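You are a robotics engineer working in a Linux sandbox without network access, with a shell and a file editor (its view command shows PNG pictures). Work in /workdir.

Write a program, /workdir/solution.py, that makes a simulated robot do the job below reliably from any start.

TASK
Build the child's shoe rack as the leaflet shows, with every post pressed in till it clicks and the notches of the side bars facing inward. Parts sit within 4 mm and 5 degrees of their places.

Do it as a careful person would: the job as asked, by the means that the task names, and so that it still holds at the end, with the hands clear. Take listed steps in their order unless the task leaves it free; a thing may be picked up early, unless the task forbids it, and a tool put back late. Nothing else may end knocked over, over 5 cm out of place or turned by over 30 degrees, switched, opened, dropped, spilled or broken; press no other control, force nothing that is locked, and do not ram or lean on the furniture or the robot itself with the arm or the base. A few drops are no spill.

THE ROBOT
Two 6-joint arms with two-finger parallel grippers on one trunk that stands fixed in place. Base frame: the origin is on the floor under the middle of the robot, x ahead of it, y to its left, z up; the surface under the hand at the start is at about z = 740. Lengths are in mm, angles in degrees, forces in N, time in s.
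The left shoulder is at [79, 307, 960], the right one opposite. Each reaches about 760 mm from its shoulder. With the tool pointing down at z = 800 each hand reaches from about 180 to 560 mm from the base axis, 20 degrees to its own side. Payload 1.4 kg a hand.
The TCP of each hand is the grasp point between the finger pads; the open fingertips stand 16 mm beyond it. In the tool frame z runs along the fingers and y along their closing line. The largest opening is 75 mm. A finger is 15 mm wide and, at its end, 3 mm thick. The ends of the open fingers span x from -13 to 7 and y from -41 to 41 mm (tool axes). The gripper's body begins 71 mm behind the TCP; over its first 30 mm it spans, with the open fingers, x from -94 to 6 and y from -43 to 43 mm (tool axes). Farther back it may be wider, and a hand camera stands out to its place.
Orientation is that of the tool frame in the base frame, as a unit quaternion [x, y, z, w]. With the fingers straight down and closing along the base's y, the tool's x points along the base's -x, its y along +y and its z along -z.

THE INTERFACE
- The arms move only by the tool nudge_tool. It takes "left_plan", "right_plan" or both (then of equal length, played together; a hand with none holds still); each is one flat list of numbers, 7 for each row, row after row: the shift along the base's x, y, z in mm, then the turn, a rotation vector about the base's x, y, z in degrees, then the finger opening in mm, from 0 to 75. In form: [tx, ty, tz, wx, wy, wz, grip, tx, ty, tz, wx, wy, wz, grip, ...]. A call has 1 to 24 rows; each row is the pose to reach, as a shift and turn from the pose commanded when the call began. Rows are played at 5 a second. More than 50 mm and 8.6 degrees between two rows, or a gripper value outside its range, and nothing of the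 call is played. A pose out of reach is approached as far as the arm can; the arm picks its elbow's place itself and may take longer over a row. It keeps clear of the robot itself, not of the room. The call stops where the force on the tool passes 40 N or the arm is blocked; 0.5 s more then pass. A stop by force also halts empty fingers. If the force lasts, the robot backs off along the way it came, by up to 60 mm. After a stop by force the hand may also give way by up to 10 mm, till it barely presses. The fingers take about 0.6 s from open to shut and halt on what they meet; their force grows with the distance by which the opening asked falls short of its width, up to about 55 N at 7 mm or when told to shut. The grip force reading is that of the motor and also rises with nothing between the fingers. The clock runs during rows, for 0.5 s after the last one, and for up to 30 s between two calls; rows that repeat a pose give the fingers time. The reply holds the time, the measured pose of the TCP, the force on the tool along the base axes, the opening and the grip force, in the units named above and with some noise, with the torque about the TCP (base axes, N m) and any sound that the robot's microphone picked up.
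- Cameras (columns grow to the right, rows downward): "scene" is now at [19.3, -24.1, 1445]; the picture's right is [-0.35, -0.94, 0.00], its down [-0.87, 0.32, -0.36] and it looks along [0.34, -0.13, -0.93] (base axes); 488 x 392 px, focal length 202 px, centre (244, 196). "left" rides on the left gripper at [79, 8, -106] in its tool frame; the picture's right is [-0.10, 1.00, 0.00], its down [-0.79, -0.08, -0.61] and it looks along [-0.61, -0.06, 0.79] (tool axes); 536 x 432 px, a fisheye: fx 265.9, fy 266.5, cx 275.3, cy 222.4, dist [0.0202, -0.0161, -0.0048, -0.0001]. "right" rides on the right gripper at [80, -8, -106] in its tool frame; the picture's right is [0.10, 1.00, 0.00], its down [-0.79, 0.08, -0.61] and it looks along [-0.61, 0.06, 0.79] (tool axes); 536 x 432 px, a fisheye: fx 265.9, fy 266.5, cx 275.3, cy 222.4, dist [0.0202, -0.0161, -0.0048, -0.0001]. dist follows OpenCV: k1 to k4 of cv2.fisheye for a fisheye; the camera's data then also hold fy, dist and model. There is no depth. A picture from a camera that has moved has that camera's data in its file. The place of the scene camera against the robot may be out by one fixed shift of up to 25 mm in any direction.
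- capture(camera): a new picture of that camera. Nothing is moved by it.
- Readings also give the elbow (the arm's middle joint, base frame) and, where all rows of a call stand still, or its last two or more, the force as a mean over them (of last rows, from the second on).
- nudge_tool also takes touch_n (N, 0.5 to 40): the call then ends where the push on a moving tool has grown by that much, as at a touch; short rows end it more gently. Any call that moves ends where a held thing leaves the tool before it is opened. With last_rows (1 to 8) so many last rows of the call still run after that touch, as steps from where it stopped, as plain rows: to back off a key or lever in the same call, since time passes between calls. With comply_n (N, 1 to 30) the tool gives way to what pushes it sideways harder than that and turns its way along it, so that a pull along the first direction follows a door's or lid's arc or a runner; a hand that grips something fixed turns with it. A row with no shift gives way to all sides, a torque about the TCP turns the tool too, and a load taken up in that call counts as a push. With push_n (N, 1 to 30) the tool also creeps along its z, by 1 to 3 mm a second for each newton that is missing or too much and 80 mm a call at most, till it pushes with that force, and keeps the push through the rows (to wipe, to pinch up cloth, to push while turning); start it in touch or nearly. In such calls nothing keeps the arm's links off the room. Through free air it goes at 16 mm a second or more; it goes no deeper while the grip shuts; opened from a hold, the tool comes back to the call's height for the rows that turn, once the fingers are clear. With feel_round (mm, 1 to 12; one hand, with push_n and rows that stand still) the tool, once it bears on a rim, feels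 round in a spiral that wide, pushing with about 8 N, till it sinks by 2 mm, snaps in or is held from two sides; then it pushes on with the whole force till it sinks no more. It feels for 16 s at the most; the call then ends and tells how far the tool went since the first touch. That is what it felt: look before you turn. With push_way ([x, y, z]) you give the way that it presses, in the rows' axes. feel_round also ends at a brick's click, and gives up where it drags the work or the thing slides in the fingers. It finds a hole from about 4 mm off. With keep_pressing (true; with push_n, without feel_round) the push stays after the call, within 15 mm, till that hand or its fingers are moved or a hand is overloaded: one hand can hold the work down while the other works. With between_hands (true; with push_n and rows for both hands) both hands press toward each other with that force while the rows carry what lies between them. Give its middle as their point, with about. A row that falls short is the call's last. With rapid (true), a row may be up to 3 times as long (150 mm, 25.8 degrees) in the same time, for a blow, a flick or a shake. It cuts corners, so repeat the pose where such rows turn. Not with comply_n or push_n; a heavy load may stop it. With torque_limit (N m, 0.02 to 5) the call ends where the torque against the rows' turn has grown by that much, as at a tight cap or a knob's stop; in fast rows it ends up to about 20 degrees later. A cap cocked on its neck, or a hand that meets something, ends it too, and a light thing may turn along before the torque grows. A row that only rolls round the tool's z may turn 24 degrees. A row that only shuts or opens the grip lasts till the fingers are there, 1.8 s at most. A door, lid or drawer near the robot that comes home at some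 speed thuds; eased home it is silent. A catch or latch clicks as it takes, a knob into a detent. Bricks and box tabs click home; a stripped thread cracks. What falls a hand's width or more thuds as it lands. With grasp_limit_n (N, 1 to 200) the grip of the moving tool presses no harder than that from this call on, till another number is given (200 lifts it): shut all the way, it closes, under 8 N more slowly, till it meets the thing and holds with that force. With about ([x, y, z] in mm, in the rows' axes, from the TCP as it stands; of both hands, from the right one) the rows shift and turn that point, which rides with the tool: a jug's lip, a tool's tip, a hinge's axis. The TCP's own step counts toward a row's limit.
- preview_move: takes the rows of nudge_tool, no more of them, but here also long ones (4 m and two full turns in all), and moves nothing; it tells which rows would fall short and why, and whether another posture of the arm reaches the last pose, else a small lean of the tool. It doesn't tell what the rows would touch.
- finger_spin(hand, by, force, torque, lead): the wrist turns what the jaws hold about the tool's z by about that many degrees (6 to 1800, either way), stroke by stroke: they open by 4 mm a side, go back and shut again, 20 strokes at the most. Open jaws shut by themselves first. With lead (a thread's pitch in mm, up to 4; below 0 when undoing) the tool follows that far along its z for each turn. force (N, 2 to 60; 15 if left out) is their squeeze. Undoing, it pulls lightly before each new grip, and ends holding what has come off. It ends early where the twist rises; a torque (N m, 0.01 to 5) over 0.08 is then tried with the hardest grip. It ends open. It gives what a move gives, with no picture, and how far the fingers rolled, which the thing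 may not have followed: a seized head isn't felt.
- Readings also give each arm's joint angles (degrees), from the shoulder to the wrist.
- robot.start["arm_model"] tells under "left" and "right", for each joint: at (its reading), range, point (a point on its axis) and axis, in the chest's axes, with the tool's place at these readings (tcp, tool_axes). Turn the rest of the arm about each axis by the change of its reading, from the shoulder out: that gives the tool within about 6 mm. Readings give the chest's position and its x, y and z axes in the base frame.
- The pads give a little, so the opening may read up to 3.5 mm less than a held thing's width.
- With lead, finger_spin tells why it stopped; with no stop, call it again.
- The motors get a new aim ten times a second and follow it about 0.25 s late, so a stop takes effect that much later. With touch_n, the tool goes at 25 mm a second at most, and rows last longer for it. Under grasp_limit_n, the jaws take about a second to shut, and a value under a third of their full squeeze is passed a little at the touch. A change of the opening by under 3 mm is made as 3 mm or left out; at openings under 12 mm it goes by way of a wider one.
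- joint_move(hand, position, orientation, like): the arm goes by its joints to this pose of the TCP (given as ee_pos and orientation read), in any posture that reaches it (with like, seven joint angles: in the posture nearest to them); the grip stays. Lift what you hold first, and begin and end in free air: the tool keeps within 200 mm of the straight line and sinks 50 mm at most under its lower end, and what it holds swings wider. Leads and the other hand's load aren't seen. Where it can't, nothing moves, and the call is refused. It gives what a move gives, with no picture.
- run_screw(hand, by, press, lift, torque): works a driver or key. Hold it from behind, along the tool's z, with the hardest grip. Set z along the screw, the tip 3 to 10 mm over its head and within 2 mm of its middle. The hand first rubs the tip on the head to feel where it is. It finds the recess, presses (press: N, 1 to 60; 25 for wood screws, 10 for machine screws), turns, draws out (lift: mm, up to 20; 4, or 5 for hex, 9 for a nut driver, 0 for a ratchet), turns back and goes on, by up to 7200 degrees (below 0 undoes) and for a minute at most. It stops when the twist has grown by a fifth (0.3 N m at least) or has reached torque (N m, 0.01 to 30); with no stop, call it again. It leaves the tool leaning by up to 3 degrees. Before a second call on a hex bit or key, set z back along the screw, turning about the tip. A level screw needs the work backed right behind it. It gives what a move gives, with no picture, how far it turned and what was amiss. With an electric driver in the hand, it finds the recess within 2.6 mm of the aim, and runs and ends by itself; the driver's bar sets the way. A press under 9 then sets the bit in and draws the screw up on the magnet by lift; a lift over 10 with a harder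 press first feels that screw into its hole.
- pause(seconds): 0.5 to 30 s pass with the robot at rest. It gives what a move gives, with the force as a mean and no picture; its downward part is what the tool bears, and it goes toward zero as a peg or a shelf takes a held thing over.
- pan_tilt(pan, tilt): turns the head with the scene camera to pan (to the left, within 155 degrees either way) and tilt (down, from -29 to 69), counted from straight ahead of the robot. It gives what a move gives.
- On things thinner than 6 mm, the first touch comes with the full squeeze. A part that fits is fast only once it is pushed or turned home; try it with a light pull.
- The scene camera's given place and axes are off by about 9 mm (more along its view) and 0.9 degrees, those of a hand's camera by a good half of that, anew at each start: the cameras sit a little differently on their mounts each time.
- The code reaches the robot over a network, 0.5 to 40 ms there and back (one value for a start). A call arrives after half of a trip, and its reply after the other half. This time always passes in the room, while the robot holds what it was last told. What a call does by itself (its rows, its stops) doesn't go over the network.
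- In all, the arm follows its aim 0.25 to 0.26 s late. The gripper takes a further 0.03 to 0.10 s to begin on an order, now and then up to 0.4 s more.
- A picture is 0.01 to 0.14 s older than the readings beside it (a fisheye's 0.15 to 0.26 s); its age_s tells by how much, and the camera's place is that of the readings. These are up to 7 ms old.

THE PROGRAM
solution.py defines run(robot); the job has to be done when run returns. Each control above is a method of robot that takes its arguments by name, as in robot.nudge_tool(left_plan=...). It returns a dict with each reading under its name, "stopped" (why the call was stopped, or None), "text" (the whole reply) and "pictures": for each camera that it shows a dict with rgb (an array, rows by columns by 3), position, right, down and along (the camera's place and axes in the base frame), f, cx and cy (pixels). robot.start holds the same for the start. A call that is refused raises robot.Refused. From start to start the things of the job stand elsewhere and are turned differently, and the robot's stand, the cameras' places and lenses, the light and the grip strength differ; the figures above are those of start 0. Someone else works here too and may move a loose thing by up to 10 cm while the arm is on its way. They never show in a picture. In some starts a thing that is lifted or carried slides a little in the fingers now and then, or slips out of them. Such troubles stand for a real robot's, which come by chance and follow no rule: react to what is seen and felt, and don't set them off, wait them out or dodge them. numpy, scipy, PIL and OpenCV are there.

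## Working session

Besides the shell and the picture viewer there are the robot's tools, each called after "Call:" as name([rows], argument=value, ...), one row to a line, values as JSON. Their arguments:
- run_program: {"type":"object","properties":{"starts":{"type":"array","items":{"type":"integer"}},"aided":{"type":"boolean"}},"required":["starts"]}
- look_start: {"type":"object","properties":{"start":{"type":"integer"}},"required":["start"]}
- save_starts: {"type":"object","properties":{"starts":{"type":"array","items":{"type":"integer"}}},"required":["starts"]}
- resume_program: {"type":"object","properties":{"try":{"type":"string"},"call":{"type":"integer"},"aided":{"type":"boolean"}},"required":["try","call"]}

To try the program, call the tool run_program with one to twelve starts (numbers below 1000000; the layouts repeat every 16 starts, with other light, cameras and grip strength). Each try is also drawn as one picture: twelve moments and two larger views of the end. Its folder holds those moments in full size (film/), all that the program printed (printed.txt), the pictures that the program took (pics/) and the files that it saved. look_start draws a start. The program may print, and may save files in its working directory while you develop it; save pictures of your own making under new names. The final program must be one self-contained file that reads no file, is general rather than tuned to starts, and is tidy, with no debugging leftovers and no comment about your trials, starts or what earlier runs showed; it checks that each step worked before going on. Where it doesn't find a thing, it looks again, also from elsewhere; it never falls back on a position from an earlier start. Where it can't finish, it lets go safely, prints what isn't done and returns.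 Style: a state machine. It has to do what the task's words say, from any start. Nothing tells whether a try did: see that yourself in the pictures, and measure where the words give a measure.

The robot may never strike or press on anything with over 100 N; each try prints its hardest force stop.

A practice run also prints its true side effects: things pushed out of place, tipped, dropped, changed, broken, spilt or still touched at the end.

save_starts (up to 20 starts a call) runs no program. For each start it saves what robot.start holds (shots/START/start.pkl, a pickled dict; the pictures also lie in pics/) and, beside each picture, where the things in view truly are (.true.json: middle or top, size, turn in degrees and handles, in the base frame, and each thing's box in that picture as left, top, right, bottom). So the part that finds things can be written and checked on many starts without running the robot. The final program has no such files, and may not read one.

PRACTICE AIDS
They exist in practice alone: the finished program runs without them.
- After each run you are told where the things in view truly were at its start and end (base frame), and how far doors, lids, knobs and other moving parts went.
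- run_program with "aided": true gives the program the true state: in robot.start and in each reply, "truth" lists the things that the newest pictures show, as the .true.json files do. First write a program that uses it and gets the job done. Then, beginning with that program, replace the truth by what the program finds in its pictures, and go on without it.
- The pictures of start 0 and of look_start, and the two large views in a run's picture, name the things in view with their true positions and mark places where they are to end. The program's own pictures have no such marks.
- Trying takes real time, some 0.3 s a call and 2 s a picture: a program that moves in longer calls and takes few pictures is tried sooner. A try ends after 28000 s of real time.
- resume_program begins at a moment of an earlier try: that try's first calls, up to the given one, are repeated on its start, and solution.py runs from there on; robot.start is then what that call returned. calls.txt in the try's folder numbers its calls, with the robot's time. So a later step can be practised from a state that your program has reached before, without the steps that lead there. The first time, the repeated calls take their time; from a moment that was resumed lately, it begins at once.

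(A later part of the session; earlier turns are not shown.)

```bash
cd /workdir && head -70 runs/014_start4/trace.txt | cut -c1-260
```

```text
#0 survey: lower far left post 
      #1 t=2 left 8 rows [ 298.5  470.  1018.9] F [ 1.1  0.2 -2.5] w 74.9 
      #2 t=5 right 11 rows [ 296.1 -471.  1018.7] F [ 3.7 -1.8  2.1] w 74.9 
      #4 t=9 left 14 rows [410.7 124.5 968.6] F [-4.8  2.2 -3. ] w 74.9 
    look #5 left 1.2s known 3 sh0:90/420 mi11:92/161 mi12:89/146 | shelf [9.7 5.9 0. ]
      #6 t=13 left 12 rows [274.  246.6 959.8] F [ 3.1 -2.3  1.7] w 74.9 
    look #7 left 1.0s known 3 sh0:82/74 mi11:94/154 mi12:72/151 | shelf [1.4 1.6 0. ]
      #8 t=16 left 8 rows [ 439.3  277.3 1003.2] F [-6.  -1.2 -2.4] w 74.9 
    look #9 left 1.2s known 12 sh0:72/392 mi11:92/120 po1:86/80 po6:93/74 po5:98/55 po4:100/54 po3:96/82 po10:100/36 po8:75/56 po7:99/82 po9:98/42 | shelf [-1.8 -3.8 -0. ]
      #10 t=22 right 17 rows [ 461.8 -274.8  985.7] F [-5.8  1.  -3.2] w 74.9 
    look #11 right 0.5s known 12 sh0:84/379 po1:76/66 mi11:93/42 po7:100/33 po6:100/15 | shelf [ 1.  -8.3 -0. ]
      #12 t=24 right 7 rows [ 441.2 -410.6  948.2] F [-1.1  1.2  0.4] w 74.9 
    look #13 right 1.0s known 19 sh0:79/308 ra2:69/124 ra15:85/96 ra16:81/99 ra17:62/99 ra18:81/99 ra19:81/99 ra20:83/86 | shelf [-0.1 -7.9 -0.2]
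      #14 t=28 right 7 rows [ 423.9 -468.7  959.9] F [ 4.8 -2.6  1.4] w 74.9 
    look #15 right 0.4s known 19 ra2:53/108 sh0:48/359 mi11:90/146 ra16:80/100 ra15:81/85 mi12:59/126 ra17:67/100 ra18:80/100 ra19:80/99 ra20:89/100 | shelf [-3.1 -7.  -0.2]
      #16 t=31 left 12 rows [342.3 343.3 954.2] F [ 4.7 -0.8  2.1] w 74.9 
    look #17 left 0.6s known 20 po1:67/85 mi12:61/149 mi11:79/78 po5:86/74 po4:76/75 po6:100/45 po3:100/44 po9:100/17 po8:90/48 po10:100/48 po7:69/48 sh0:85/13 to13:73/134 | shelf [-4.7 -3.7 -0.1]
      #18 t=36 left 17 rows [257.2 -90.1 950.8] F [-3.3  6.1 -2.2] w 74.9 
    look #19 left 0.7s known 20 sh0:79/186 ra2:45/98 po1:54/72 mi11:87/165 to13:71/85 ra16:97/91 ra15:90/99 ra17:100/81 ra18:100/74 ra19:98/63 ra20:100/52 po3:100/48 po4:100/47 po7:73/70 po5:65/78 po8:100/50 po6:100/80 po9:100/50 po10:100/49 | shelf [-3.5 -3.1
      #20 t=39 left 8 rows [458.4 -44.8 970.3] F [-5.   5.3 -2.2] w 74.9 
    look #21 left 0.5s known 20 sh0:87/228 po1:75/77 to13:71/21 ra20:87/53 ra19:98/47 po3:100/76 po4:100/57 po7:100/80 po8:88/26 po5:96/47 ra18:92/40 po9:90/51 po6:96/81 po10:100/51 ra17:79/34 ra16:85/27 ra15:58/19 ra2:63/54 mi11:78/27 | shelf [-3.2 -3.  -0.3]
      #22 t=44 left 19 rows [443.2 187.8 982.3] F [ 5.7 -1.6  1. ] w 74.9 
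    look #23 left 0.4s known 20 sh0:90/437 ra2:78/49 mi11:97/149 po1:94/32 po4:99/69 po3:96/82 ra20:100/36 po8:99/82 po7:100/71 ra15:100/51 po5:100/21 | shelf [-3.2 -2.8 -0.3]
      #24 t=48 left 11 rows [444.9 181.4 948.1] F [-1.   1.8  1. ] w 74.9 
    look #25 left 0.6s known 21 po1:93/59 mi11:97/139 mi12:100/97 po4:92/76 po5:98/80 po3:95/82 po8:92/78 po7:95/82 po9:100/51 sh0:92/158 to14:87/128 | shelf [-3.4 -2.6 -0.3]
#25 choose: lower far left post 
#25 pick: lower far left post ('left', 0.8, array([556.9, 334.5, 846.4]), array([ 0.5, -0. , -0.9]))
      #26 t=54 left 24 rows [561.6 335.1 907.1] F [0.1 0.3 2. ] w 35.8 
      #27 t=55 left 2 rows [562.6 334.6 907. ] F [-0.3 -0.2  2.1] w 35.8 
    look #28 left 0.3s known 21 po1:91/79 to13:66/119 po6:81/77 po5:93/71 po4:91/56 po10:96/28 po9:99/82 po3:77/82 po8:99/82 po7:98/56 sh0:87/30 | shelf [-3.3 -3.  -0.3]; post [-4.  -2.4  0.4]
      #29 t=57 left 8 rows [561.6 335.5 846.7] F [0.1 0.1 2.7] w 35.8 
      #30 t=58 left 2 rows [562.  335.9 846.5] F [0.4 0.1 5.2] w 14.7 
      #31 t=60 left 7 rows [561.7 335.6 900.4] F [ 0.1  0.2 -3.2] w 14.7 
#31 carry: lower far left post 
#31 fit: lower far left post ('left', 0.6, array([533.8, 103.4, 844.8]), array([ 0.4,  0.3, -0.9]))
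      #32 t=66 left 24 rows [534.1 100.1 893.6] F [ 7.2 -4.6  1.3] w 14.7 
      #33 t=67 left 3 rows [535.9 100.5 890.6] F [ 7.4 -4.3  0.6] w 14.7 
    look #34 left 0.4s known 21 po1:83/63 to13:82/74 to14:60/86 mi11:93/70 po6:100/63 po3:97/77 po4:96/28 po8:100/23 po5:98/48 mi12:75/36 po9:98/51 po10:100/24 po7:100/43 sh0:92/59 | shelf [-3.6 -2.7 -0.3]; post [-3.3 -2.   0.8]
       misfit [  1.1   2.8 -42.2] unsure 1.18
      #35 t=72 right 17 rows [502.2  -2.3 856.4] F [-8.3 -1.2 -0.3] w 74.9 
    look #36 right 0.4s known 21 sh0:62/149 po1:69/42 mi11:95/141 to14:94/102 to13:53/32 mi12:56/82 po3:65/80 po7:63/43 po10:95/39 po6:73/45 | shelf [-4.1 -2.7 -0.4]; post [-4.3 -2.4  1.2]
       misfit [  2.9   3.  -41.8] unsure 0.48
      #37 t=74 left 9 rows [537.4 103.4 869.1] F [0.4 0.3 1.8] w 14.7 
      #38 t=77 left 10 rows [539.2 103.  870.1] F [ 1.1 -1.3  1.5] w 14.7 
       hovered [ -1.    0.8 -23.9]
    look #39 right 0.3s known 21 sh0:66/148 po1:68/38 mi11:94/139 to14:92/102 to13:43/30 mi12:71/83 po3:64/74 po7:77/43 po6:80/54 po10:92/39 | shelf [-4.  -2.7 -0.4]; post [-4.9 -4.4  1.4]
       misfit [ -1.7   0.9 -25. ] unsure 0.77
      #40 t=80 left 10 rows [535.7 103.6 866.7] F [-1.4  0.6  1.6] w 14.7 
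      #41 t=82 left 10 rows [537.1 104.5 868.9] F [-0.3  0.2  1.4] w 14.7 
       hovered [  0.9  -0.6 -23.8]
      #42 t=84 left 7 rows [537.7 103.4 848.3] F [ 0.3 -0.4  4.3] w 14.7 
#42 secure: lower far left post 
     press 16
      #43 t=85 left 6 rows [537.3 103.5 847.3] F [ 0.1 -2.4 12. ] w 14.7 left hand out of reach, approached as far as the arm can: row 2 (row 2: the arm would meet the other arm; short by 18.0 mm and 3.0 degrees)
     press 20
      #44 t=86 left 6 rows [537.3 103.5 847.3] F [ 1.5 -1.2 11.8] w 14.7 left hand out of reach, approached as far as the arm can: row 1 (row 1: the arm would meet the other arm; short by 3.0 mm and 1.0 degrees)
     press 24
      #45 t=87 left 6 rows [537.3 103.5 847.3] F [ 1.4 -1.6 11.2] w 14.7 left hand out of reach, approached as far as the arm can: row 1 (row 1: the arm would meet the other arm; short by 4.0 mm and 1.0 degrees)
     press 28
      #46 t=88 left 6 rows [537.3 103.5 847.3] F [ 1.6 -2.2 11.1] w 14.7 left hand out of reach, approached as far as the arm can: row 1 (row 1: the arm would meet the other arm; short by 5.0 mm and 1.0 degrees)
      #47 t=90 left 7 rows [611.5  84.3 920.8] F [-4.9  2.4 -2.2] w 14.7 
      #48 t=91 left 2 rows [615.5  83.1 923.6] F [ 0.3 -0.2 -0.4] w 35.8 
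      #49 t=92 left 8 rows [ 689.7   66.9 1017.2] F [-5.2  1.8  0.1] w 35.8 left hand out of reach, approached as far as the arm can: row 4 (row 4: the arm is stretched; short by 7.0 mm and 0.0 degrees)
#49 choose: lower far left post 
#49 press: lower far left post 
      #50 t=97 right 24 rows [ 310.7 -468.4 1019.7] F [ 3.3 -1.9  3.1] w 74.9 
      #51 t=98 right 1 rows [ 310.9 -468.6 1019.7] F [ 2.8 -2.2  2.5] w 74.9 
      #52 t=101 left 12 rows [547.7 104.2 909.8] F [ 7.9 -4.8  1.7] w 35.8 
    look #53 left 0.3s known 21 po1:83/60 to13:85/72 to14:62/78 mi11:93/58 po6:13/69 po3:88/67 po4:97/33 po8:92/49 po5:95/82 po9:100/52 po10:100/29 po7:100/52 sh0:35/37 mi12:44/27 | shelf [-17.1  -1.7  -0.4]; post [-28.3 -79.3  -0.6]
      #54 t=104 left 9 rows [537.9 105.3 849.3] F [ 0.5 -0.4  1.9] w 35.8 
```

```bash
cd /workdir && python mont.py v/a.png 2 1 runs/014_start4/over/{005,007,009,017,034,036}.jpg
```

```text
(no output)
```

View /workdir/v/a.png

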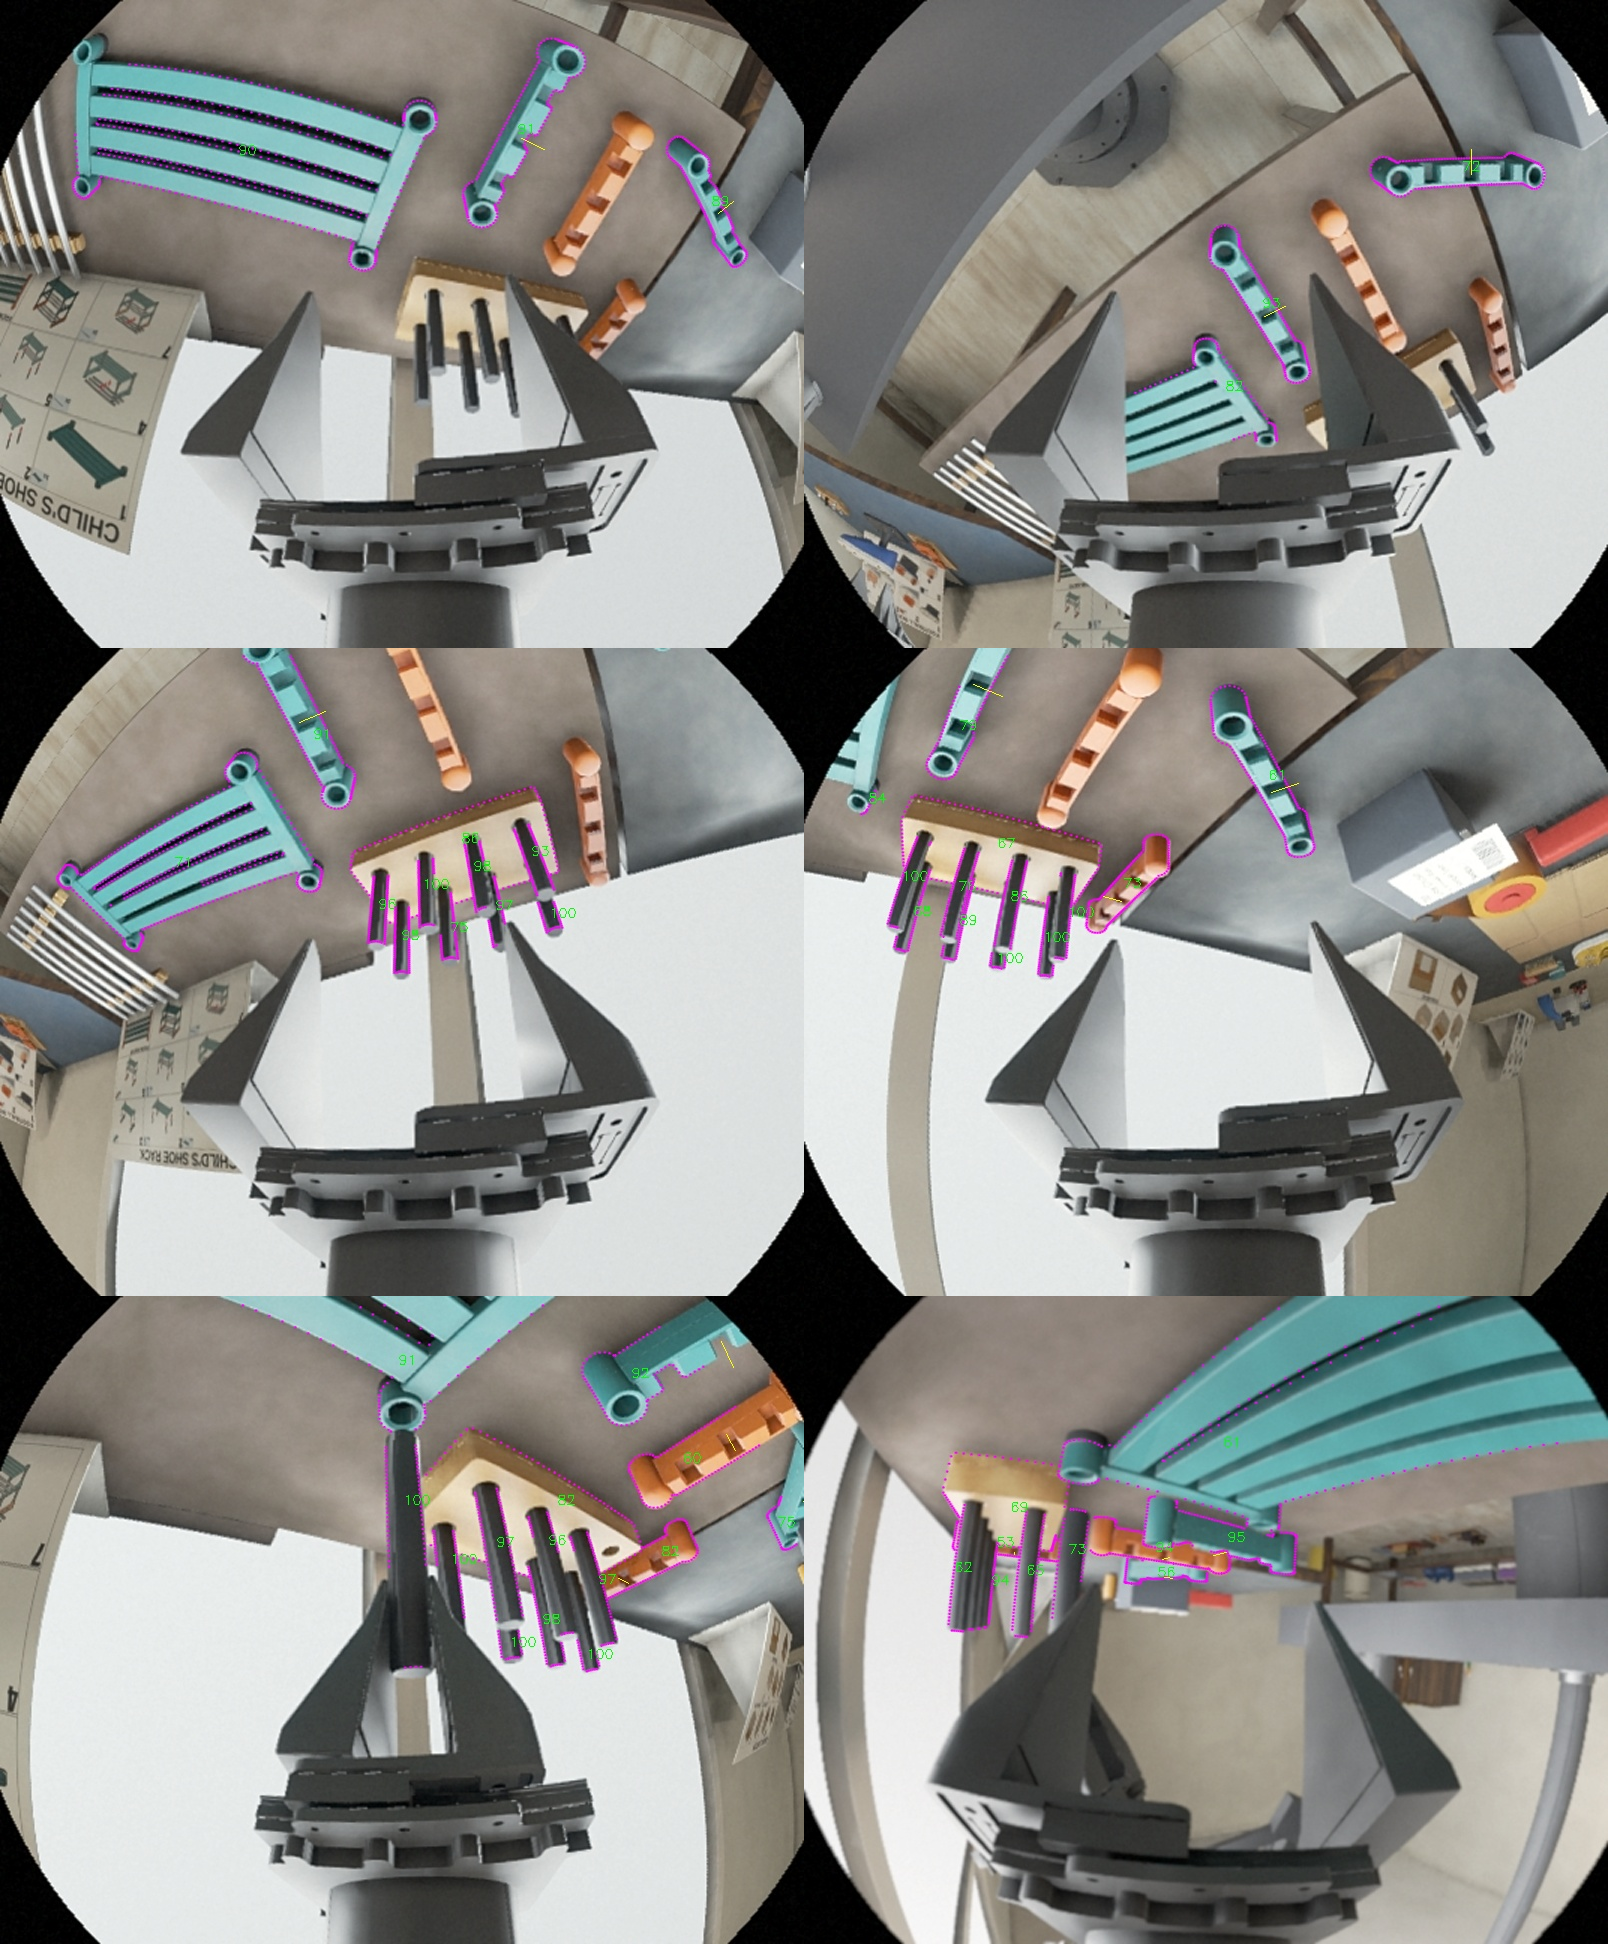

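```bash
cd /workdir/dev && cat >> common.py <<'E'
import glob
def snap(run,n,kind='look'):
    f=glob.glob(f'/workdir/runs/{run:03d}_*/snaps/{kind}{n:03d}*.pkl') if kind=='look' else glob.glob(f'/workdir/runs/{run:03d}_*/snaps/state{n:03d}_{kind}.pkl')
    job=load_obj(f[0]); st=pickle.load(open('/workdir/shots/0/start.pkl','rb')); job.planner.fields=Planner(job.belief,job.room,job.sight,st).fields
    job.folder=os.path.dirname(os.path.dirname(f[0])); return job
def picture(folder,n):
    f=glob.glob(f'{folder}/pics/{n:03d}_*.png')[0]; p=json.load(open(f[:-4]+'.json')); p['rgb']=cv2.imread(f)[:,:,::-1]; return f[:-4].split('_')[-1],p
E
cat > t33.py <<'E'
from common import *
job=snap(14,42,'secure'); b=job.belief; a=job.arms['left']; q=a.q
bend,band=a.bend(q,b.where(job.move.part)[:3,3],-16*UP),a.band(q); aim=q+a.middle+bend+np.clip(2*bend/band,-1,1)*band
print(bend/DEG, between(a.kin.forward(q),a.kin.forward(aim))/[1,1,1,DEG,DEG,DEG])
o=arm_balls(b.kin['right'],job.arms['right'].aim,75)[0]
for k in (0,.25,.3,.5,1):
    m=arm_balls(a.kin,a.aim+k*(aim-a.aim),14)[0]; D=norm(m[:,None,:3]-o[:,:3])-m[:,None,3]-o[:,3]; i=np.unravel_index(D.argmin(),D.shape); print(k,a.kin.forward(a.aim+k*(aim-a.aim))[:3,3],D.min(),i,len(m),m[i[0]],o[i[1]])
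ims=[]
for n in (7,36):
    job=snap(14,n); b=job.belief; h,p=picture(job.folder,n); v=job.sight.view(h,p); job.sight.follow_all(v,b.known()); img=cv2.resize(p['rgb'][:,:,::-1],None,fx=2,fy=2,interpolation=cv2.INTER_CUBIC)
    for x,z,c in((150,920,(0,0,255)),(150,900,(0,255,0)),(150,880,(255,0,0)),(150,860,(0,255,255))):
        for u in v.pixels(apply(inv(b.camera(h)),[[x,y,z] for y in range(-450,451,25)])): cv2.circle(img,tuple(((u+.5)*2).astype(int)),2,c,-1)
    ims.append(img); print(b.camera(h)[:3,3])
mont(ims,'/workdir/v/a.png',2,.9)
E
python t33.py
```

```text
[ 0.    5.65  3.27  3.33 -4.03  0.23] [-59.55  13.72 -81.85   2.53  16.25   0.01]
0 [536.56 107.1  827.76] 20.263827876025715 (np.int64(67), np.int64(48)) 80 [ 535.99   54.69 1001.9    42.  ] [530.28 -13.8  962.43  17.  ]
0.25 [522.82 109.23 810.81] 14.173067445433958 (np.int64(67), np.int64(48)) 80 [533.85  55.94 984.29  42.  ] [530.28 -13.8  962.43  17.  ]
0.3 [520.   109.7  807.55] 13.459400963354284 (np.int64(67), np.int64(48)) 80 [533.35  56.22 980.8   42.  ] [530.28 -13.8  962.43  17.  ]
0.5 [508.45 111.65 794.92] 12.43349421886947 (np.int64(67), np.int64(48)) 80 [531.11  57.48 966.94  42.  ] [530.28 -13.8  962.43  17.  ]
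1 [478.12 117.19 766.42] 16.12487767267735 (np.int64(67), np.int64(18)) 80 [523.92  61.45 933.16  42.  ] [546.61   1.77 906.75  10.97]Traceback (most recent call last):
  File "/workdir/dev/t33.py", line 10, in <module>
    job=snap(14,n); b=job.belief; h,p=picture(job.folder,n); v=job.sight.view(h,p); job.sight.follow_all(v,b.known()); img=cv2.resize(p['rgb'][:,:,::-1],None,fx=2,fy=2,interpolation=cv2.INTER_CUBIC)
                                      ~~~~~~~^^^^^^^^^^^^^^
  File "/workdir/dev/common.py", line 34, in picture
    f=glob.glob(f'{folder}/pics/{n:03d}_*.png')[0]; p=json.load(open(f[:-4]+'.json')); p['rgb']=cv2.imread(f)[:,:,::-1]; return f[:-4].split('_')[-1],p
      ~~~~~~~~~~~~~~~~~~~~~~~~~~~~~~~~~~~~~~~~~^^^
IndexError: list index out of range
```

View /workdir/v/a.png

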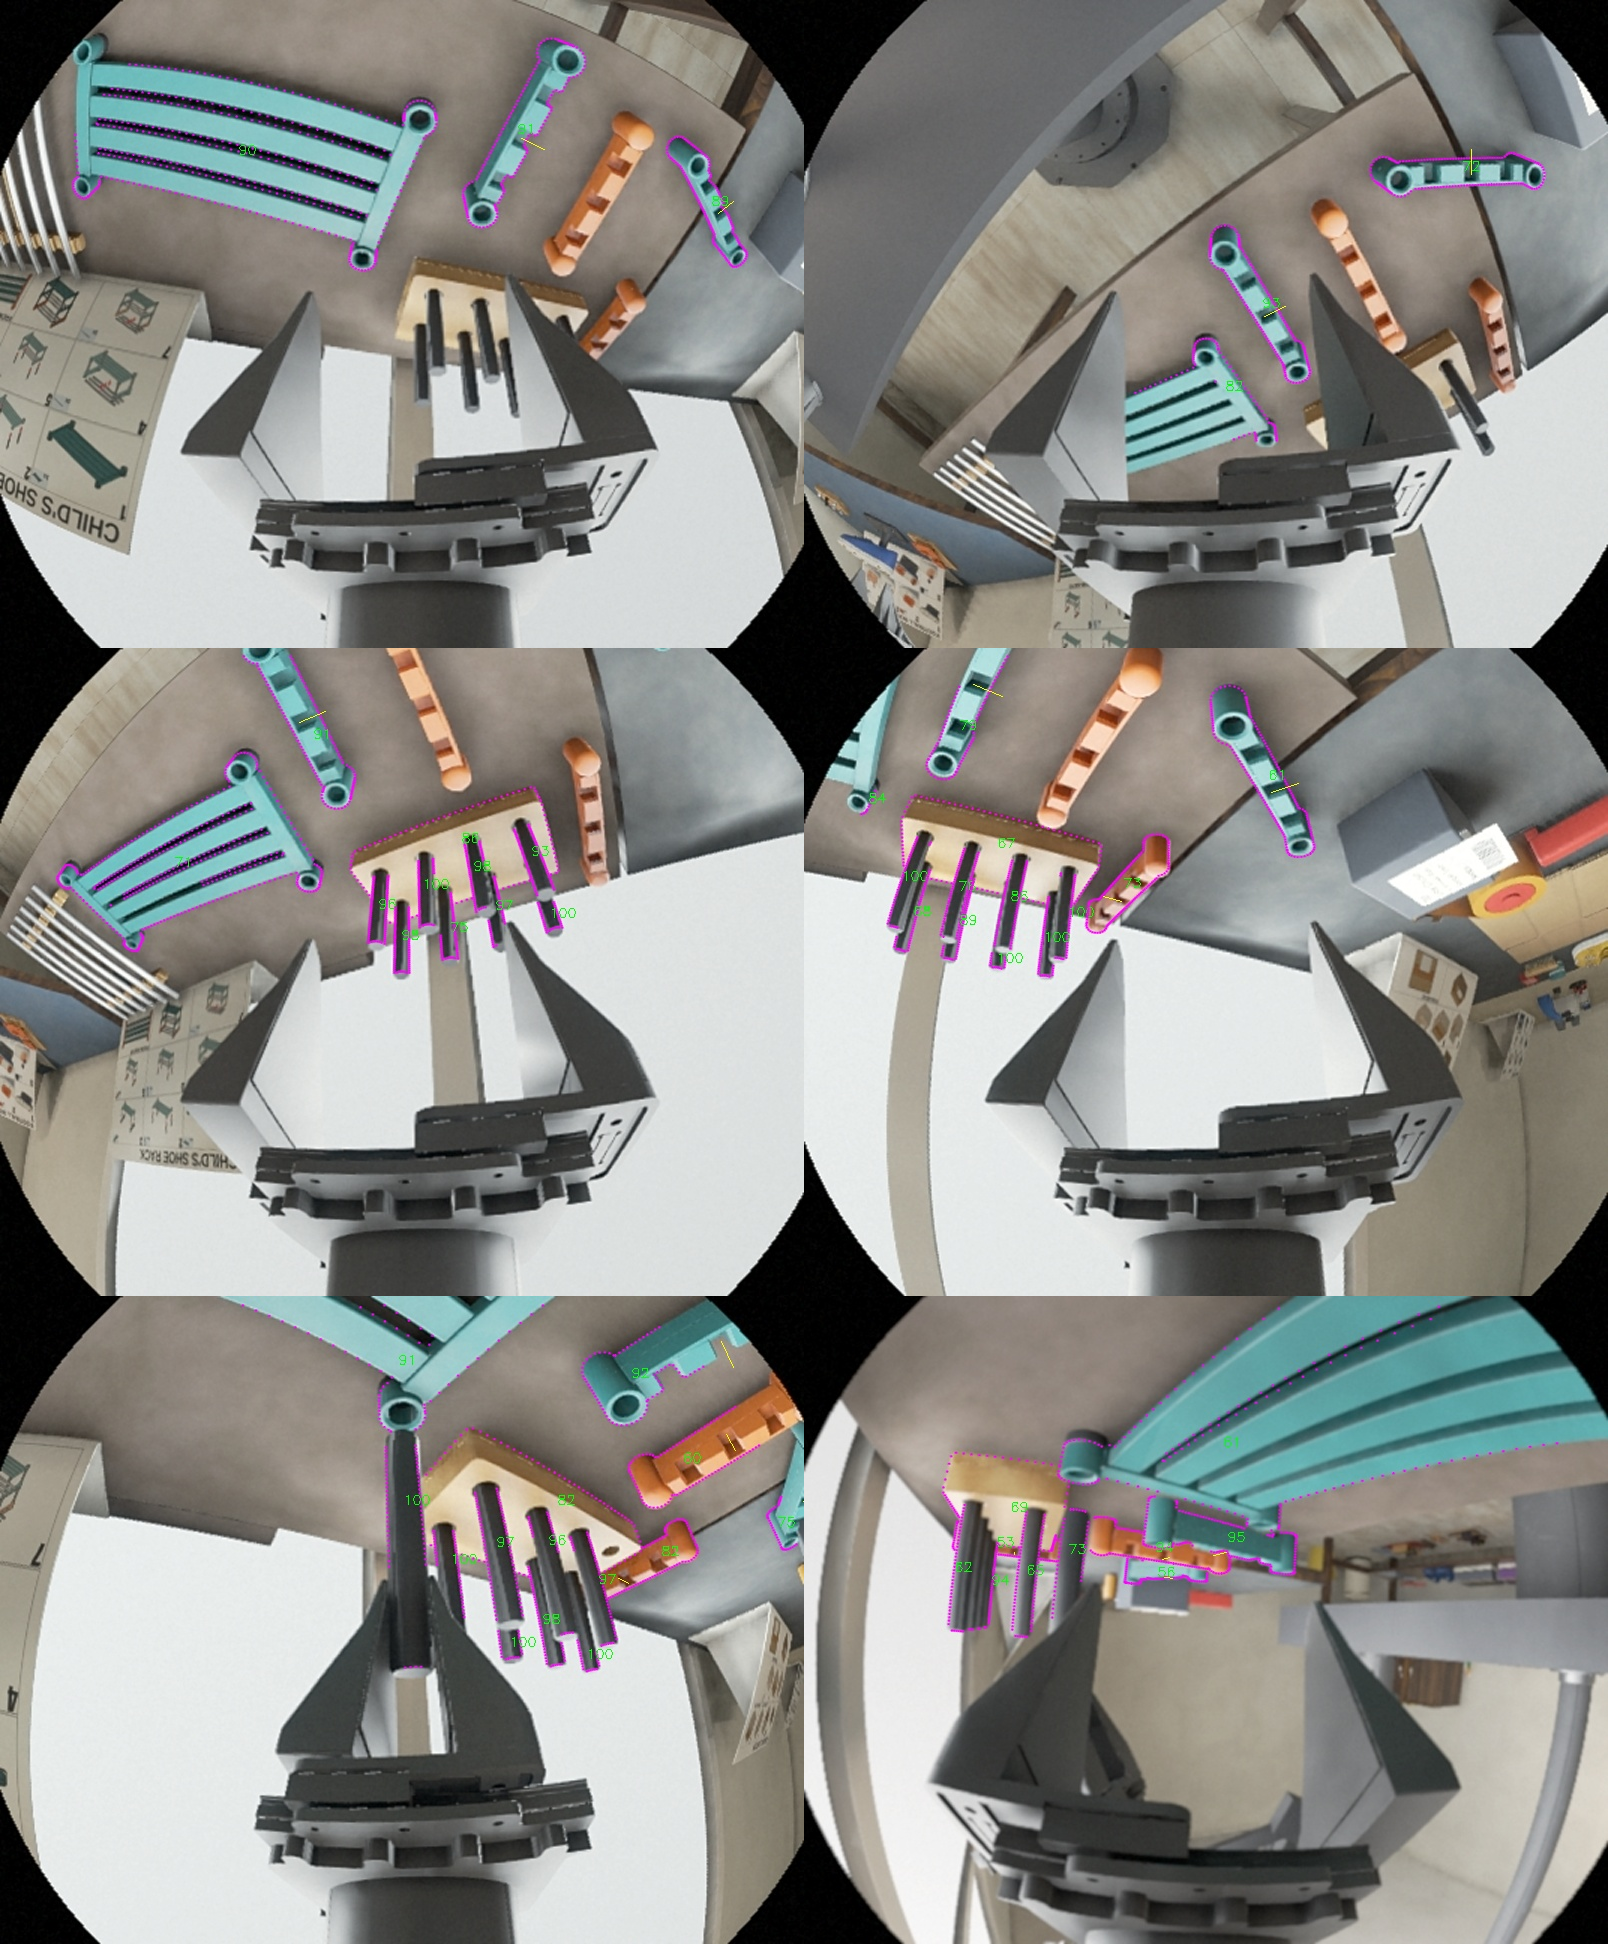

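```bash
cd /workdir && ls runs/014_start4/pics | grep png | tr '\n' ' '; head -12 runs/014_start4/calls.txt | cut -c1-150
```

```text
000_left.png 000_right.png 000_scene.png 003_scene.png 005_left.png 008_left.png 010_left.png 013_right.png 015_right.png 018_right.png 020_left.png 023_left.png 025_left.png 028_left.png 030_left.png 034_left.png 042_left.png 045_right.png 049_right.png 066_left.png 077_left.png 085_left.png 088_left.png 095_left.png 103_left.png 112_left.png 119_left.png 126_left.png 132_left.png 139_left.png 1 2.2 s nudge_tool
2 4.9 s nudge_tool
3 4.9 s capture
4 8.8 s nudge_tool
5 8.8 s capture
6 13.0 s nudge_tool
7 13.0 s capture
8 16.3 s nudge_tool
9 16.3 s capture
10 21.8 s nudge_tool
11 21.8 s capture
12 24.4 s nudge_tool
```

```bash
cd /workdir/dev && python - <<'E'
s=open('common.py').read()
s=s.replace("    f=glob.glob(f'{folder}/pics/{n:03d}_*.png')[0];","    looks=sorted(glob.glob(f'{folder}/snaps/look*.pkl')); pics=sorted((f for f in glob.glob(f'{folder}/pics/*.png') if 'scene' not in f and '/000_' not in f),key=lambda f:int(os.path.basename(f).split('_')[0]))\n    f=pics[len(pics)-len(looks)+looks.index(f'{folder}/snaps/look{n:03d}.pkl')];")
open('common.py','w').write(s)
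E
python t33.py | tail -2
```

```text
[ 209.91  298.24 1079.94]
[ 552.11 -128.56  852.29]
```

View /workdir/v/a.png

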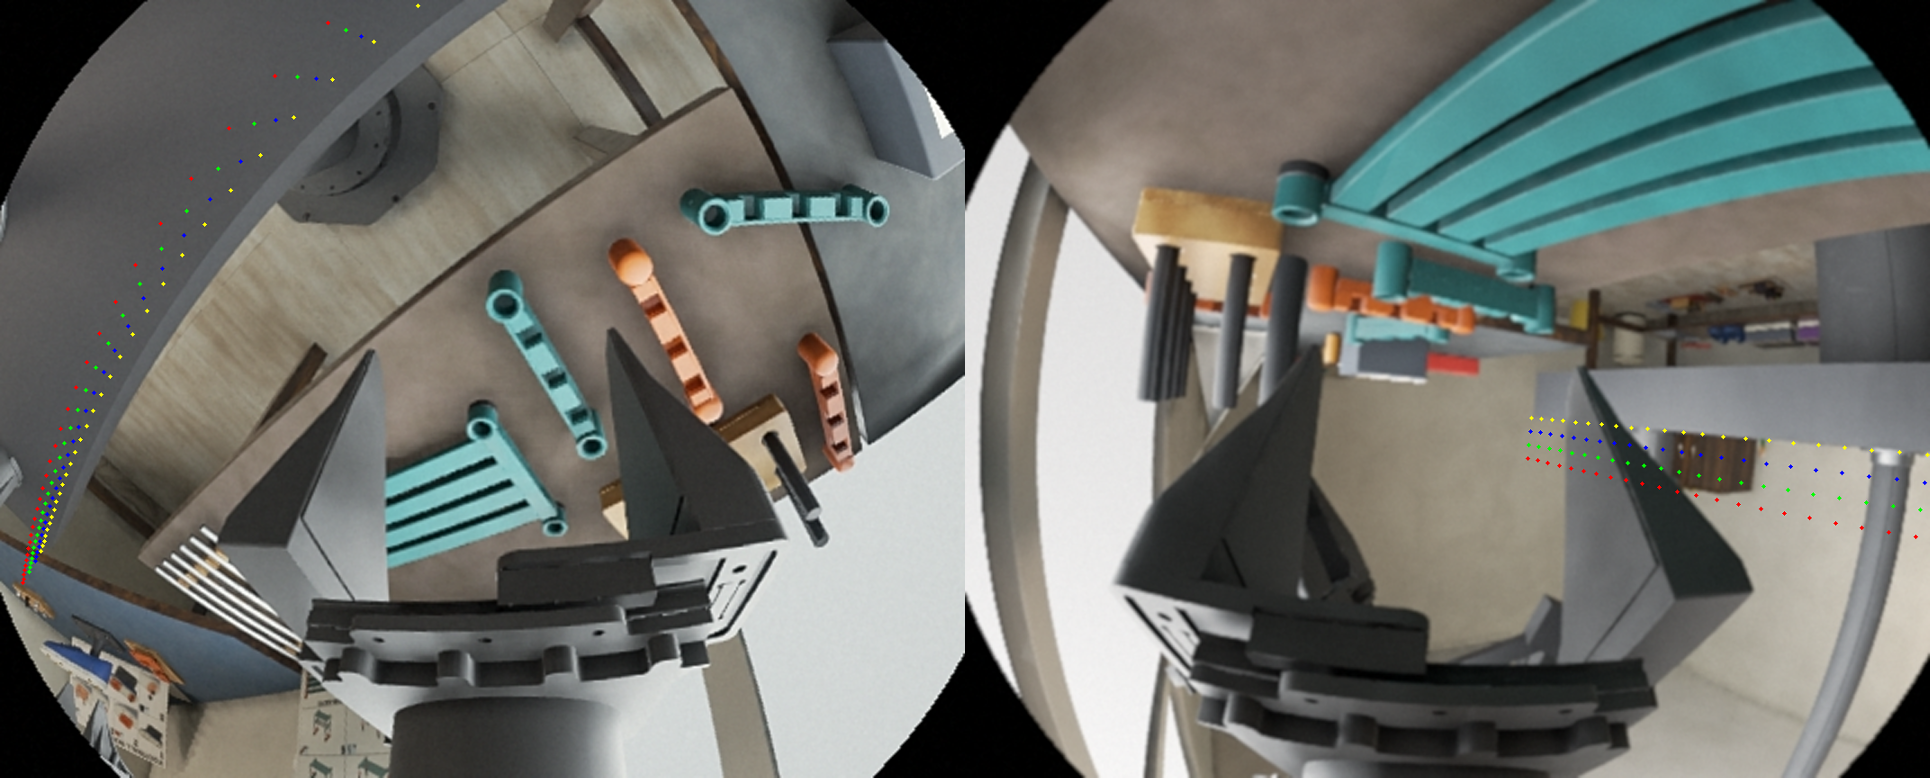

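```bash
cd /workdir && cat > dev/ed.py <<'E'
def sub(path,*pairs):
    path='/workdir/'+path; s=open(path).read()
    for a,b in zip(pairs[::2],pairs[1::2]):
        if isinstance(a,tuple):
            i=s.index(a[0]); j=s.index(a[1],i); s=s[:i]+b+s[j:]
        else:
            assert s.count(a)==1,(s.count(a),a); s=s.replace(a,b)
    open(path,'w').write(s)
E
cd dev && python - <<'E'
from ed import sub
sub('src/d_sight.py',"        return 3 * (r - g) / (g + r + 30)","        return 0.9 * np.log(np.maximum(r - g, 0) + 25)")
sub('src/e_room.py',
'''        gaps = [height, self.window - x, leaflet, np.hypot(x, y) - 70, np.maximum(x - 150, np.abs(height - 172) - 22)]
''','''        gaps = [height, self.window - x, leaflet, self.trunk(P)]
''',
'''    def walls(self, P):
''','''    @staticmethod
    def trunk(P):
        """Distance from the robot's mast and from the plate that bears its arms."""
        beyond = np.stack([P[..., 0] - 160, P[..., 2] - 860], -1)
        return np.minimum(norm(np.maximum(beyond, 0)) + np.minimum(beyond.max(-1), 0), norm(P[..., :2]) - 70)

    def walls(self, P):
''',
'''        gaps = np.minimum(gaps, ball_gaps(balls[..., :-LINK_BALLS, :], balls[..., -3:, :]) + 20)
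''','''        gaps = np.minimum(gaps, self.own_gap(balls))
''',
'''    def clearance(self, hand,''','''    def own_gap(self, balls):
        """How far the hand of an arm's body is from the trunk and from that arm's shoulder."""
        hand = balls[..., :-LINK_BALLS, :]
        return np.minimum(ball_gaps(hand, balls[..., -3:, :]) + 20, np.min(self.trunk(hand[..., :3]) - hand[..., 3], -1))

    def clearance(self, hand,''')
sub('src/f_arm.py',
'''        began = self.q
''','''        began, aims = self.q, np.clip(aims, *(self.kin.limits + [0.5 * DEG, -0.5 * DEG]).T)
''',
('''        try:
            reply = self.robot.nudge_tool''','''        self.aim = rows[-1]'''),
'''        plan = {self.hand + "_plan": np.ravel(plan).tolist()}
        try:
            preview = self.robot.preview_move(**plan)["text"]
            if "short" in preview:
                raise Trouble(preview)
            reply = self.robot.nudge_tool(**plan)
        except self.robot.Refused as refusal:
            raise Trouble(f"a move was refused: {refusal}") from refusal
''',
'''        if reply["stopped"]:
            raise Trouble(reply["stopped"])
''','''        if reply["stopped"] or "out of reach" in reply["text"]:
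            self.restart()
            raise Trouble(reply["stopped"] or "a move fell short")
''',
'''            if reply["stopped"]:
                arm.restart()
''','''            if reply["stopped"] and arm is not self:
                arm.restart()
''')
sub('src/g_plan.py',
'''            if purpose == "press":
                cost[i] += np.where(kin.margin(q[0, i] - 24 * lever / Arm.STIFFNESS) > 0, 0, 12)
''','''            if purpose == "press":
                aim = q[0, i] - 24 * lever / Arm.STIFFNESS
                cost[i] += 12 * ((kin.margin(aim) < 0) | (self.room.own_gap(self.room.body(hand, aim, opening)) < 0))
''',
"    def lookout(self, hand, points, distance, across=None, unlike=()):","    def lookout(self, hand, points, distance, across=None, unlike=(), avoid=None):",
'''        order = order[self.room.clearance(hand, q[order], WIDE) > 25][:30] if len(order) else order
''','''        if len(order) and avoid is not None:
            order = order[ball_gaps(self.room.body(hand, q[order], WIDE), avoid) > 15]
        order = order[self.room.clearance(hand, q[order], WIDE) > 25][:30] if len(order) else order
''',
"order = np.argsort(-score - 4 * shown.mean(1))[:300]","order = np.argsort(-score - 4 * shown.mean(1))[:500]",
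'''(-46, 45, 0, 4, 2.5)]
''','''(-46, 45, 0, 4, 2.5)]
    + [(along, tilt, 0, 8, 1.2) for along in (-21, 0, 21) for tilt in (-20, -10, 0)] + [(33, tilt, 0, 8, 2) for tilt in (-8, 8)]
''')
sub('src/h_job.py',
('''    def reach(self''','''    def check_load'''),
'''    def claim(self, hand, T, pressing=False):
        """The room that an arm needs at T; to press, it has to aim far below."""
        kin = self.belief.kin[hand]
        q = kin.inverse(T)
        bend = self.arms[hand].bend(q, T[:3, 3], -FORCES[-1] * UP) * pressing
        return self.room.body(hand, q + np.outer([0, 0.35, 0.7, 1.05], bend), 40, self.belief.held(hand)).reshape(-1, 4)

    def reach(self, hand, T, opening=None, way=None, claim=None):
        """Takes a hand to T, exactly if the way in is given. The other hand makes room, also for what is claimed."""
        belief, arm, other = self.belief, self.arms[hand], OTHER[hand]
        q = arm.kin.inverse(T)
        if arm.kin.margin(q) < 1:
            raise Trouble("a pose is out of reach")
        width = max(arm.width, opening or 0)
        may_park = not belief.held(other) and norm(between(belief.tool(other), self.PARKS[other])[:3]) > 60
        needed = np.vstack([self.claim(hand, T)] + ([] if claim is None else [claim]))
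        crowded = may_park and ball_gaps(needed, self.room.body(other, belief.angles(other), WIDE)) < 20
        vias = None if crowded else self.room.route(hand, q, width)
        if vias is None and may_park and T is not self.PARKS[hand]:
            self.reach(other, self.PARKS[other])
        if vias is None:
            vias = self.room.route(hand, q, width)
        if vias is None:
            raise Trouble(f"the {hand} arm finds no free way")
        if opening:
            arm.opening = opening
        if way is None:
            arm.travel([*vias, q])
        else:
            arm.settle(T, way, vias)
        self.check_load(hand)

    def write_off(self, part):
        """The part is not where it was believed to be: it will have to be looked for."""
        self.last_seen = self.belief.where(part)[:2, 3]
        for seat in itertools.chain(*self.steps):
            if seat.part is part:
                seat.empty()
        self.belief.lose(part)

''',
'''            self.last_seen = self.belief.tool(hand)[:2, 3]
            self.belief.lose(part)
''','''            self.write_off(part)
''',
'''                self.last_seen = thing.pose[:2, 3]
                belief.lose(thing)
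''','''                self.write_off(thing)
''',
'''    def look_at(self, hand, points, distance, across=None, unlike=()):
        T = self.planner.lookout(hand, points, distance, across, unlike)
''','''    def look_at(self, hand, points, distance, **wishes):
        T = self.planner.lookout(hand, points, distance, **wishes)
''',
"    def watch(self, hand, part, place, unlike=()):","    def watch(self, hand, part, place, **wishes):",
"return self.look_at(hand, points, 210, self.belief.tool(OTHER[hand])[:3, 1], unlike)","return self.look_at(hand, points, 210, across=self.belief.tool(OTHER[hand])[:3, 1], **wishes)",
"move.opening or WIDE, way, T)","move.opening or WIDE, way, self.claim(move.hand, T, move.action == \"press\"))",
('''        if part.pose is not None and part.seen == seen and not part.built:''','''        before, T = T'''),
'''        if part.pose is not None and part.seen == seen and (part.misses or not part.built):
            self.reach(move.hand, shifted(T, -(HOVER + 35) * way), way=way)
            self.look(move.hand)
        if part.pose is None or part.misses:
            if part.pose is not None and not part.hand and not self.belief.shelf.misses:
                self.write_off(part)
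            raise Trouble(f"the {part.kind.name} is not where it was")
''',
'''            raise Trouble(f"the fingers missed''','''            if move.part.built:
                self.write_off(move.part)
            raise Trouble(f"the fingers missed''',
"for force in (16, 20, 24, 28):","for force in FORCES:",
"way=-UP, work=move.tool)","way=-UP, claim=self.claim(move.hand, move.tool))",
'''        self.reach(move.hand, goal(seat.depth + 25), way=-UP, work=goal(0))
''','''        claim = self.claim(move.hand, goal(0), part.kind is POST)
        self.reach(move.hand, goal(seat.depth + 25), way=-UP, claim=claim)
''',
"self.watch(watcher, part, place(), eyes)","self.watch(watcher, part, place(), unlike=eyes, avoid=claim)",
"300, belief.shelf.pose[:3, 1])","300, across=belief.shelf.pose[:3, 1])",
"way=-UP, work=T)","way=-UP, claim=self.claim(hand, T))",
'''                self.belief.lose(part)
                self.last_seen = T[:2, 3]
''','''                self.write_off(part)
''',
('''class Seat:''','''def leaflet'''),
'''FORCES = (16, 20, 24, 28)


class Seat:
    """Where a part belongs on the shelf, how deep it goes in, and how many clicks make it fast."""

    def __init__(self, name, kind, T, depth, snaps):
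        self.name, self.kind, self.pose, self.depth, self.snaps = name, kind, T, depth, snaps
        self.part, self.clicks, self.presses, self.troubles = None, 0, 0, 0

    def empty(self):
        self.part, self.clicks, self.presses = None, 0, 0

    def done(self):
        return self.part is not None and self.clicks >= self.snaps


''',
"if arm.clicks or self.seat.clicks <= 0:","if arm.clicks or self.seat.done():",
"self.seat.clicks -= arm.take_clicks()","self.seat.clicks += arm.take_clicks()",
"seat.clicks -= self.arms[move.hand].take_clicks()","seat.clicks += self.arms[move.hand].take_clicks()",
"            seat.clicks = 0\n","            seat.clicks = seat.snaps\n")
sub('dev/fake.py',"    def capture(s","    def preview_move(s,**kw): return {'text':'every row is in reach'}\n    def capture(s")
sub('dev/trace.py',"            s.n += 1\n            r = getattr(s.robot, name)(**kw)\n","            s.n += 1; t0 = time.time()\n            r = getattr(s.robot, name)(**kw); TIMES[name] += time.time() - t0; TIMES[name + ' n'] += 1\n",
"            else:\n                ex","            elif name == 'preview_move':\n                if 'every row' not in r['text']: log('      PREVIEW', r['text'])\n            else:\n                ex",
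"class Proxy:","TIMES = collections.Counter()\nclass Proxy:","round(time.time() - t0))","round(time.time() - t0), {k: round(v) for k, v in TIMES.items()})")
E
cat > t34.py <<'E'
from common import *
# replay looks of a run with the present code
run=int(sys.argv[1]); ims=[]
for n in map(int,sys.argv[2:]):
    job=snap(run,n); b=job.belief; h,p=picture(job.folder,n); F={}
    f0=job.sight.follow
    def follow(v,t): F[t]=f=f0(v,t); return f
    job.sight.follow=follow
    class R:
        def capture(s,camera): return {'pictures':{h:p}}
    job.robot=R(); v=job.look(h)
    print(n,len(b.known()),' '.join(f'{t.kind.name[:2]}{b.things.index(t)}:{f.share*100:.0f}/{f.count}' for t,f in F.items() if f))
    ims.append(overlay(job.sight,v,s=1.5,fits=F))
mont(ims,'/workdir/v/a.png',2,1)
E
python t34.py 14 5 7 9 17 25 34
```

```text
5 4 sh0:90/420 mi11:92/161 mi12:89/146 to13:99/139
7 4 sh0:82/74 mi11:94/154 mi12:72/151 to13:100/122
9 13 sh0:72/392 mi11:92/120 to13:100/140 po1:84/80 po6:93/75 po5:98/55 po4:100/54 po3:96/82 po10:100/36 po8:75/56 po7:99/82 po9:98/43
17 21 po1:67/85 mi12:61/149 mi11:79/78 po5:86/74 po4:76/75 po6:100/45 po3:100/44 po9:100/17 po8:90/48 po10:100/48 po7:69/48 sh0:85/13 to13:95/128 to14:85/134
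25 21 po1:93/59 mi11:97/139 mi12:100/97 po4:92/76 po5:98/80 po3:95/82 po8:92/78 po7:95/82 po9:100/51 sh0:92/158 to14:98/128
34 21 po1:83/63 to13:100/74 to14:98/86 mi11:93/70 po6:100/63 po3:97/77 po4:96/28 po8:100/23 po5:98/48 mi12:75/36 po9:98/51 po10:100/24 po7:100/43 sh0:92/59
```

```bash
cd /workdir/dev && python - <<'E'
from ed import sub
sub('src/d_sight.py',"        return 3 * (g - r) / (g + r + 30)","        return 0.9 * np.log(np.maximum(g - r, 0) + 25)")
E
python t34.py 14 5 7 9 15 17 19 25 34 36
```

```text
5 4 sh0:95/420 mi11:99/162 mi12:98/145 to13:79/154
7 4 sh0:95/74 mi11:100/154 mi12:94/151 to13:100/122
9 13 sh0:94/396 mi11:98/120 to13:100/140 po1:86/80 po6:92/75 po5:98/55 po4:100/54 po3:96/82 po10:100/36 po8:75/56 po7:99/82 po9:95/43
15 19 ra2:53/108 sh0:96/358 mi11:90/146 ra16:79/100 ra15:81/85 mi12:70/128 ra17:67/100 ra18:80/100 ra19:79/99 ra20:89/100
17 21 po1:67/85 mi12:87/149 mi11:100/78 po5:86/74 po4:75/77 po6:100/44 po3:100/44 po9:100/17 po8:90/48 po10:100/48 po7:69/48 sh0:93/14 to13:95/128 to14:84/134
19 21 sh0:91/188 ra2:41/99 po1:53/72 mi11:98/165 to13:93/86 ra16:97/91 ra15:90/99 ra17:100/81 ra18:100/74 ra19:98/63 ra20:100/52 po3:100/49 po4:100/46 po7:73/70 po5:65/78 po8:100/50 po6:100/80 po9:100/50 po10:100/49 to14:76/153
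25 21 po1:93/59 mi11:100/139 mi12:100/97 po4:89/76 po5:98/80 po3:96/82 po8:88/78 po7:95/82 po9:100/51 sh0:97/158 to14:98/128
34 21 po1:83/63 to13:100/74 to14:98/86 mi11:99/70 po6:100/63 po3:97/77 po4:96/28 po8:100/23 po5:98/48 mi12:100/36 po9:100/51 po10:100/24 po7:100/43 sh0:100/59
36 21 sh0:86/148 po1:69/42 mi11:91/139 to14:97/102 to13:88/32 mi12:83/83 po3:65/80 po7:64/44 po10:92/39 po6:76/45
```

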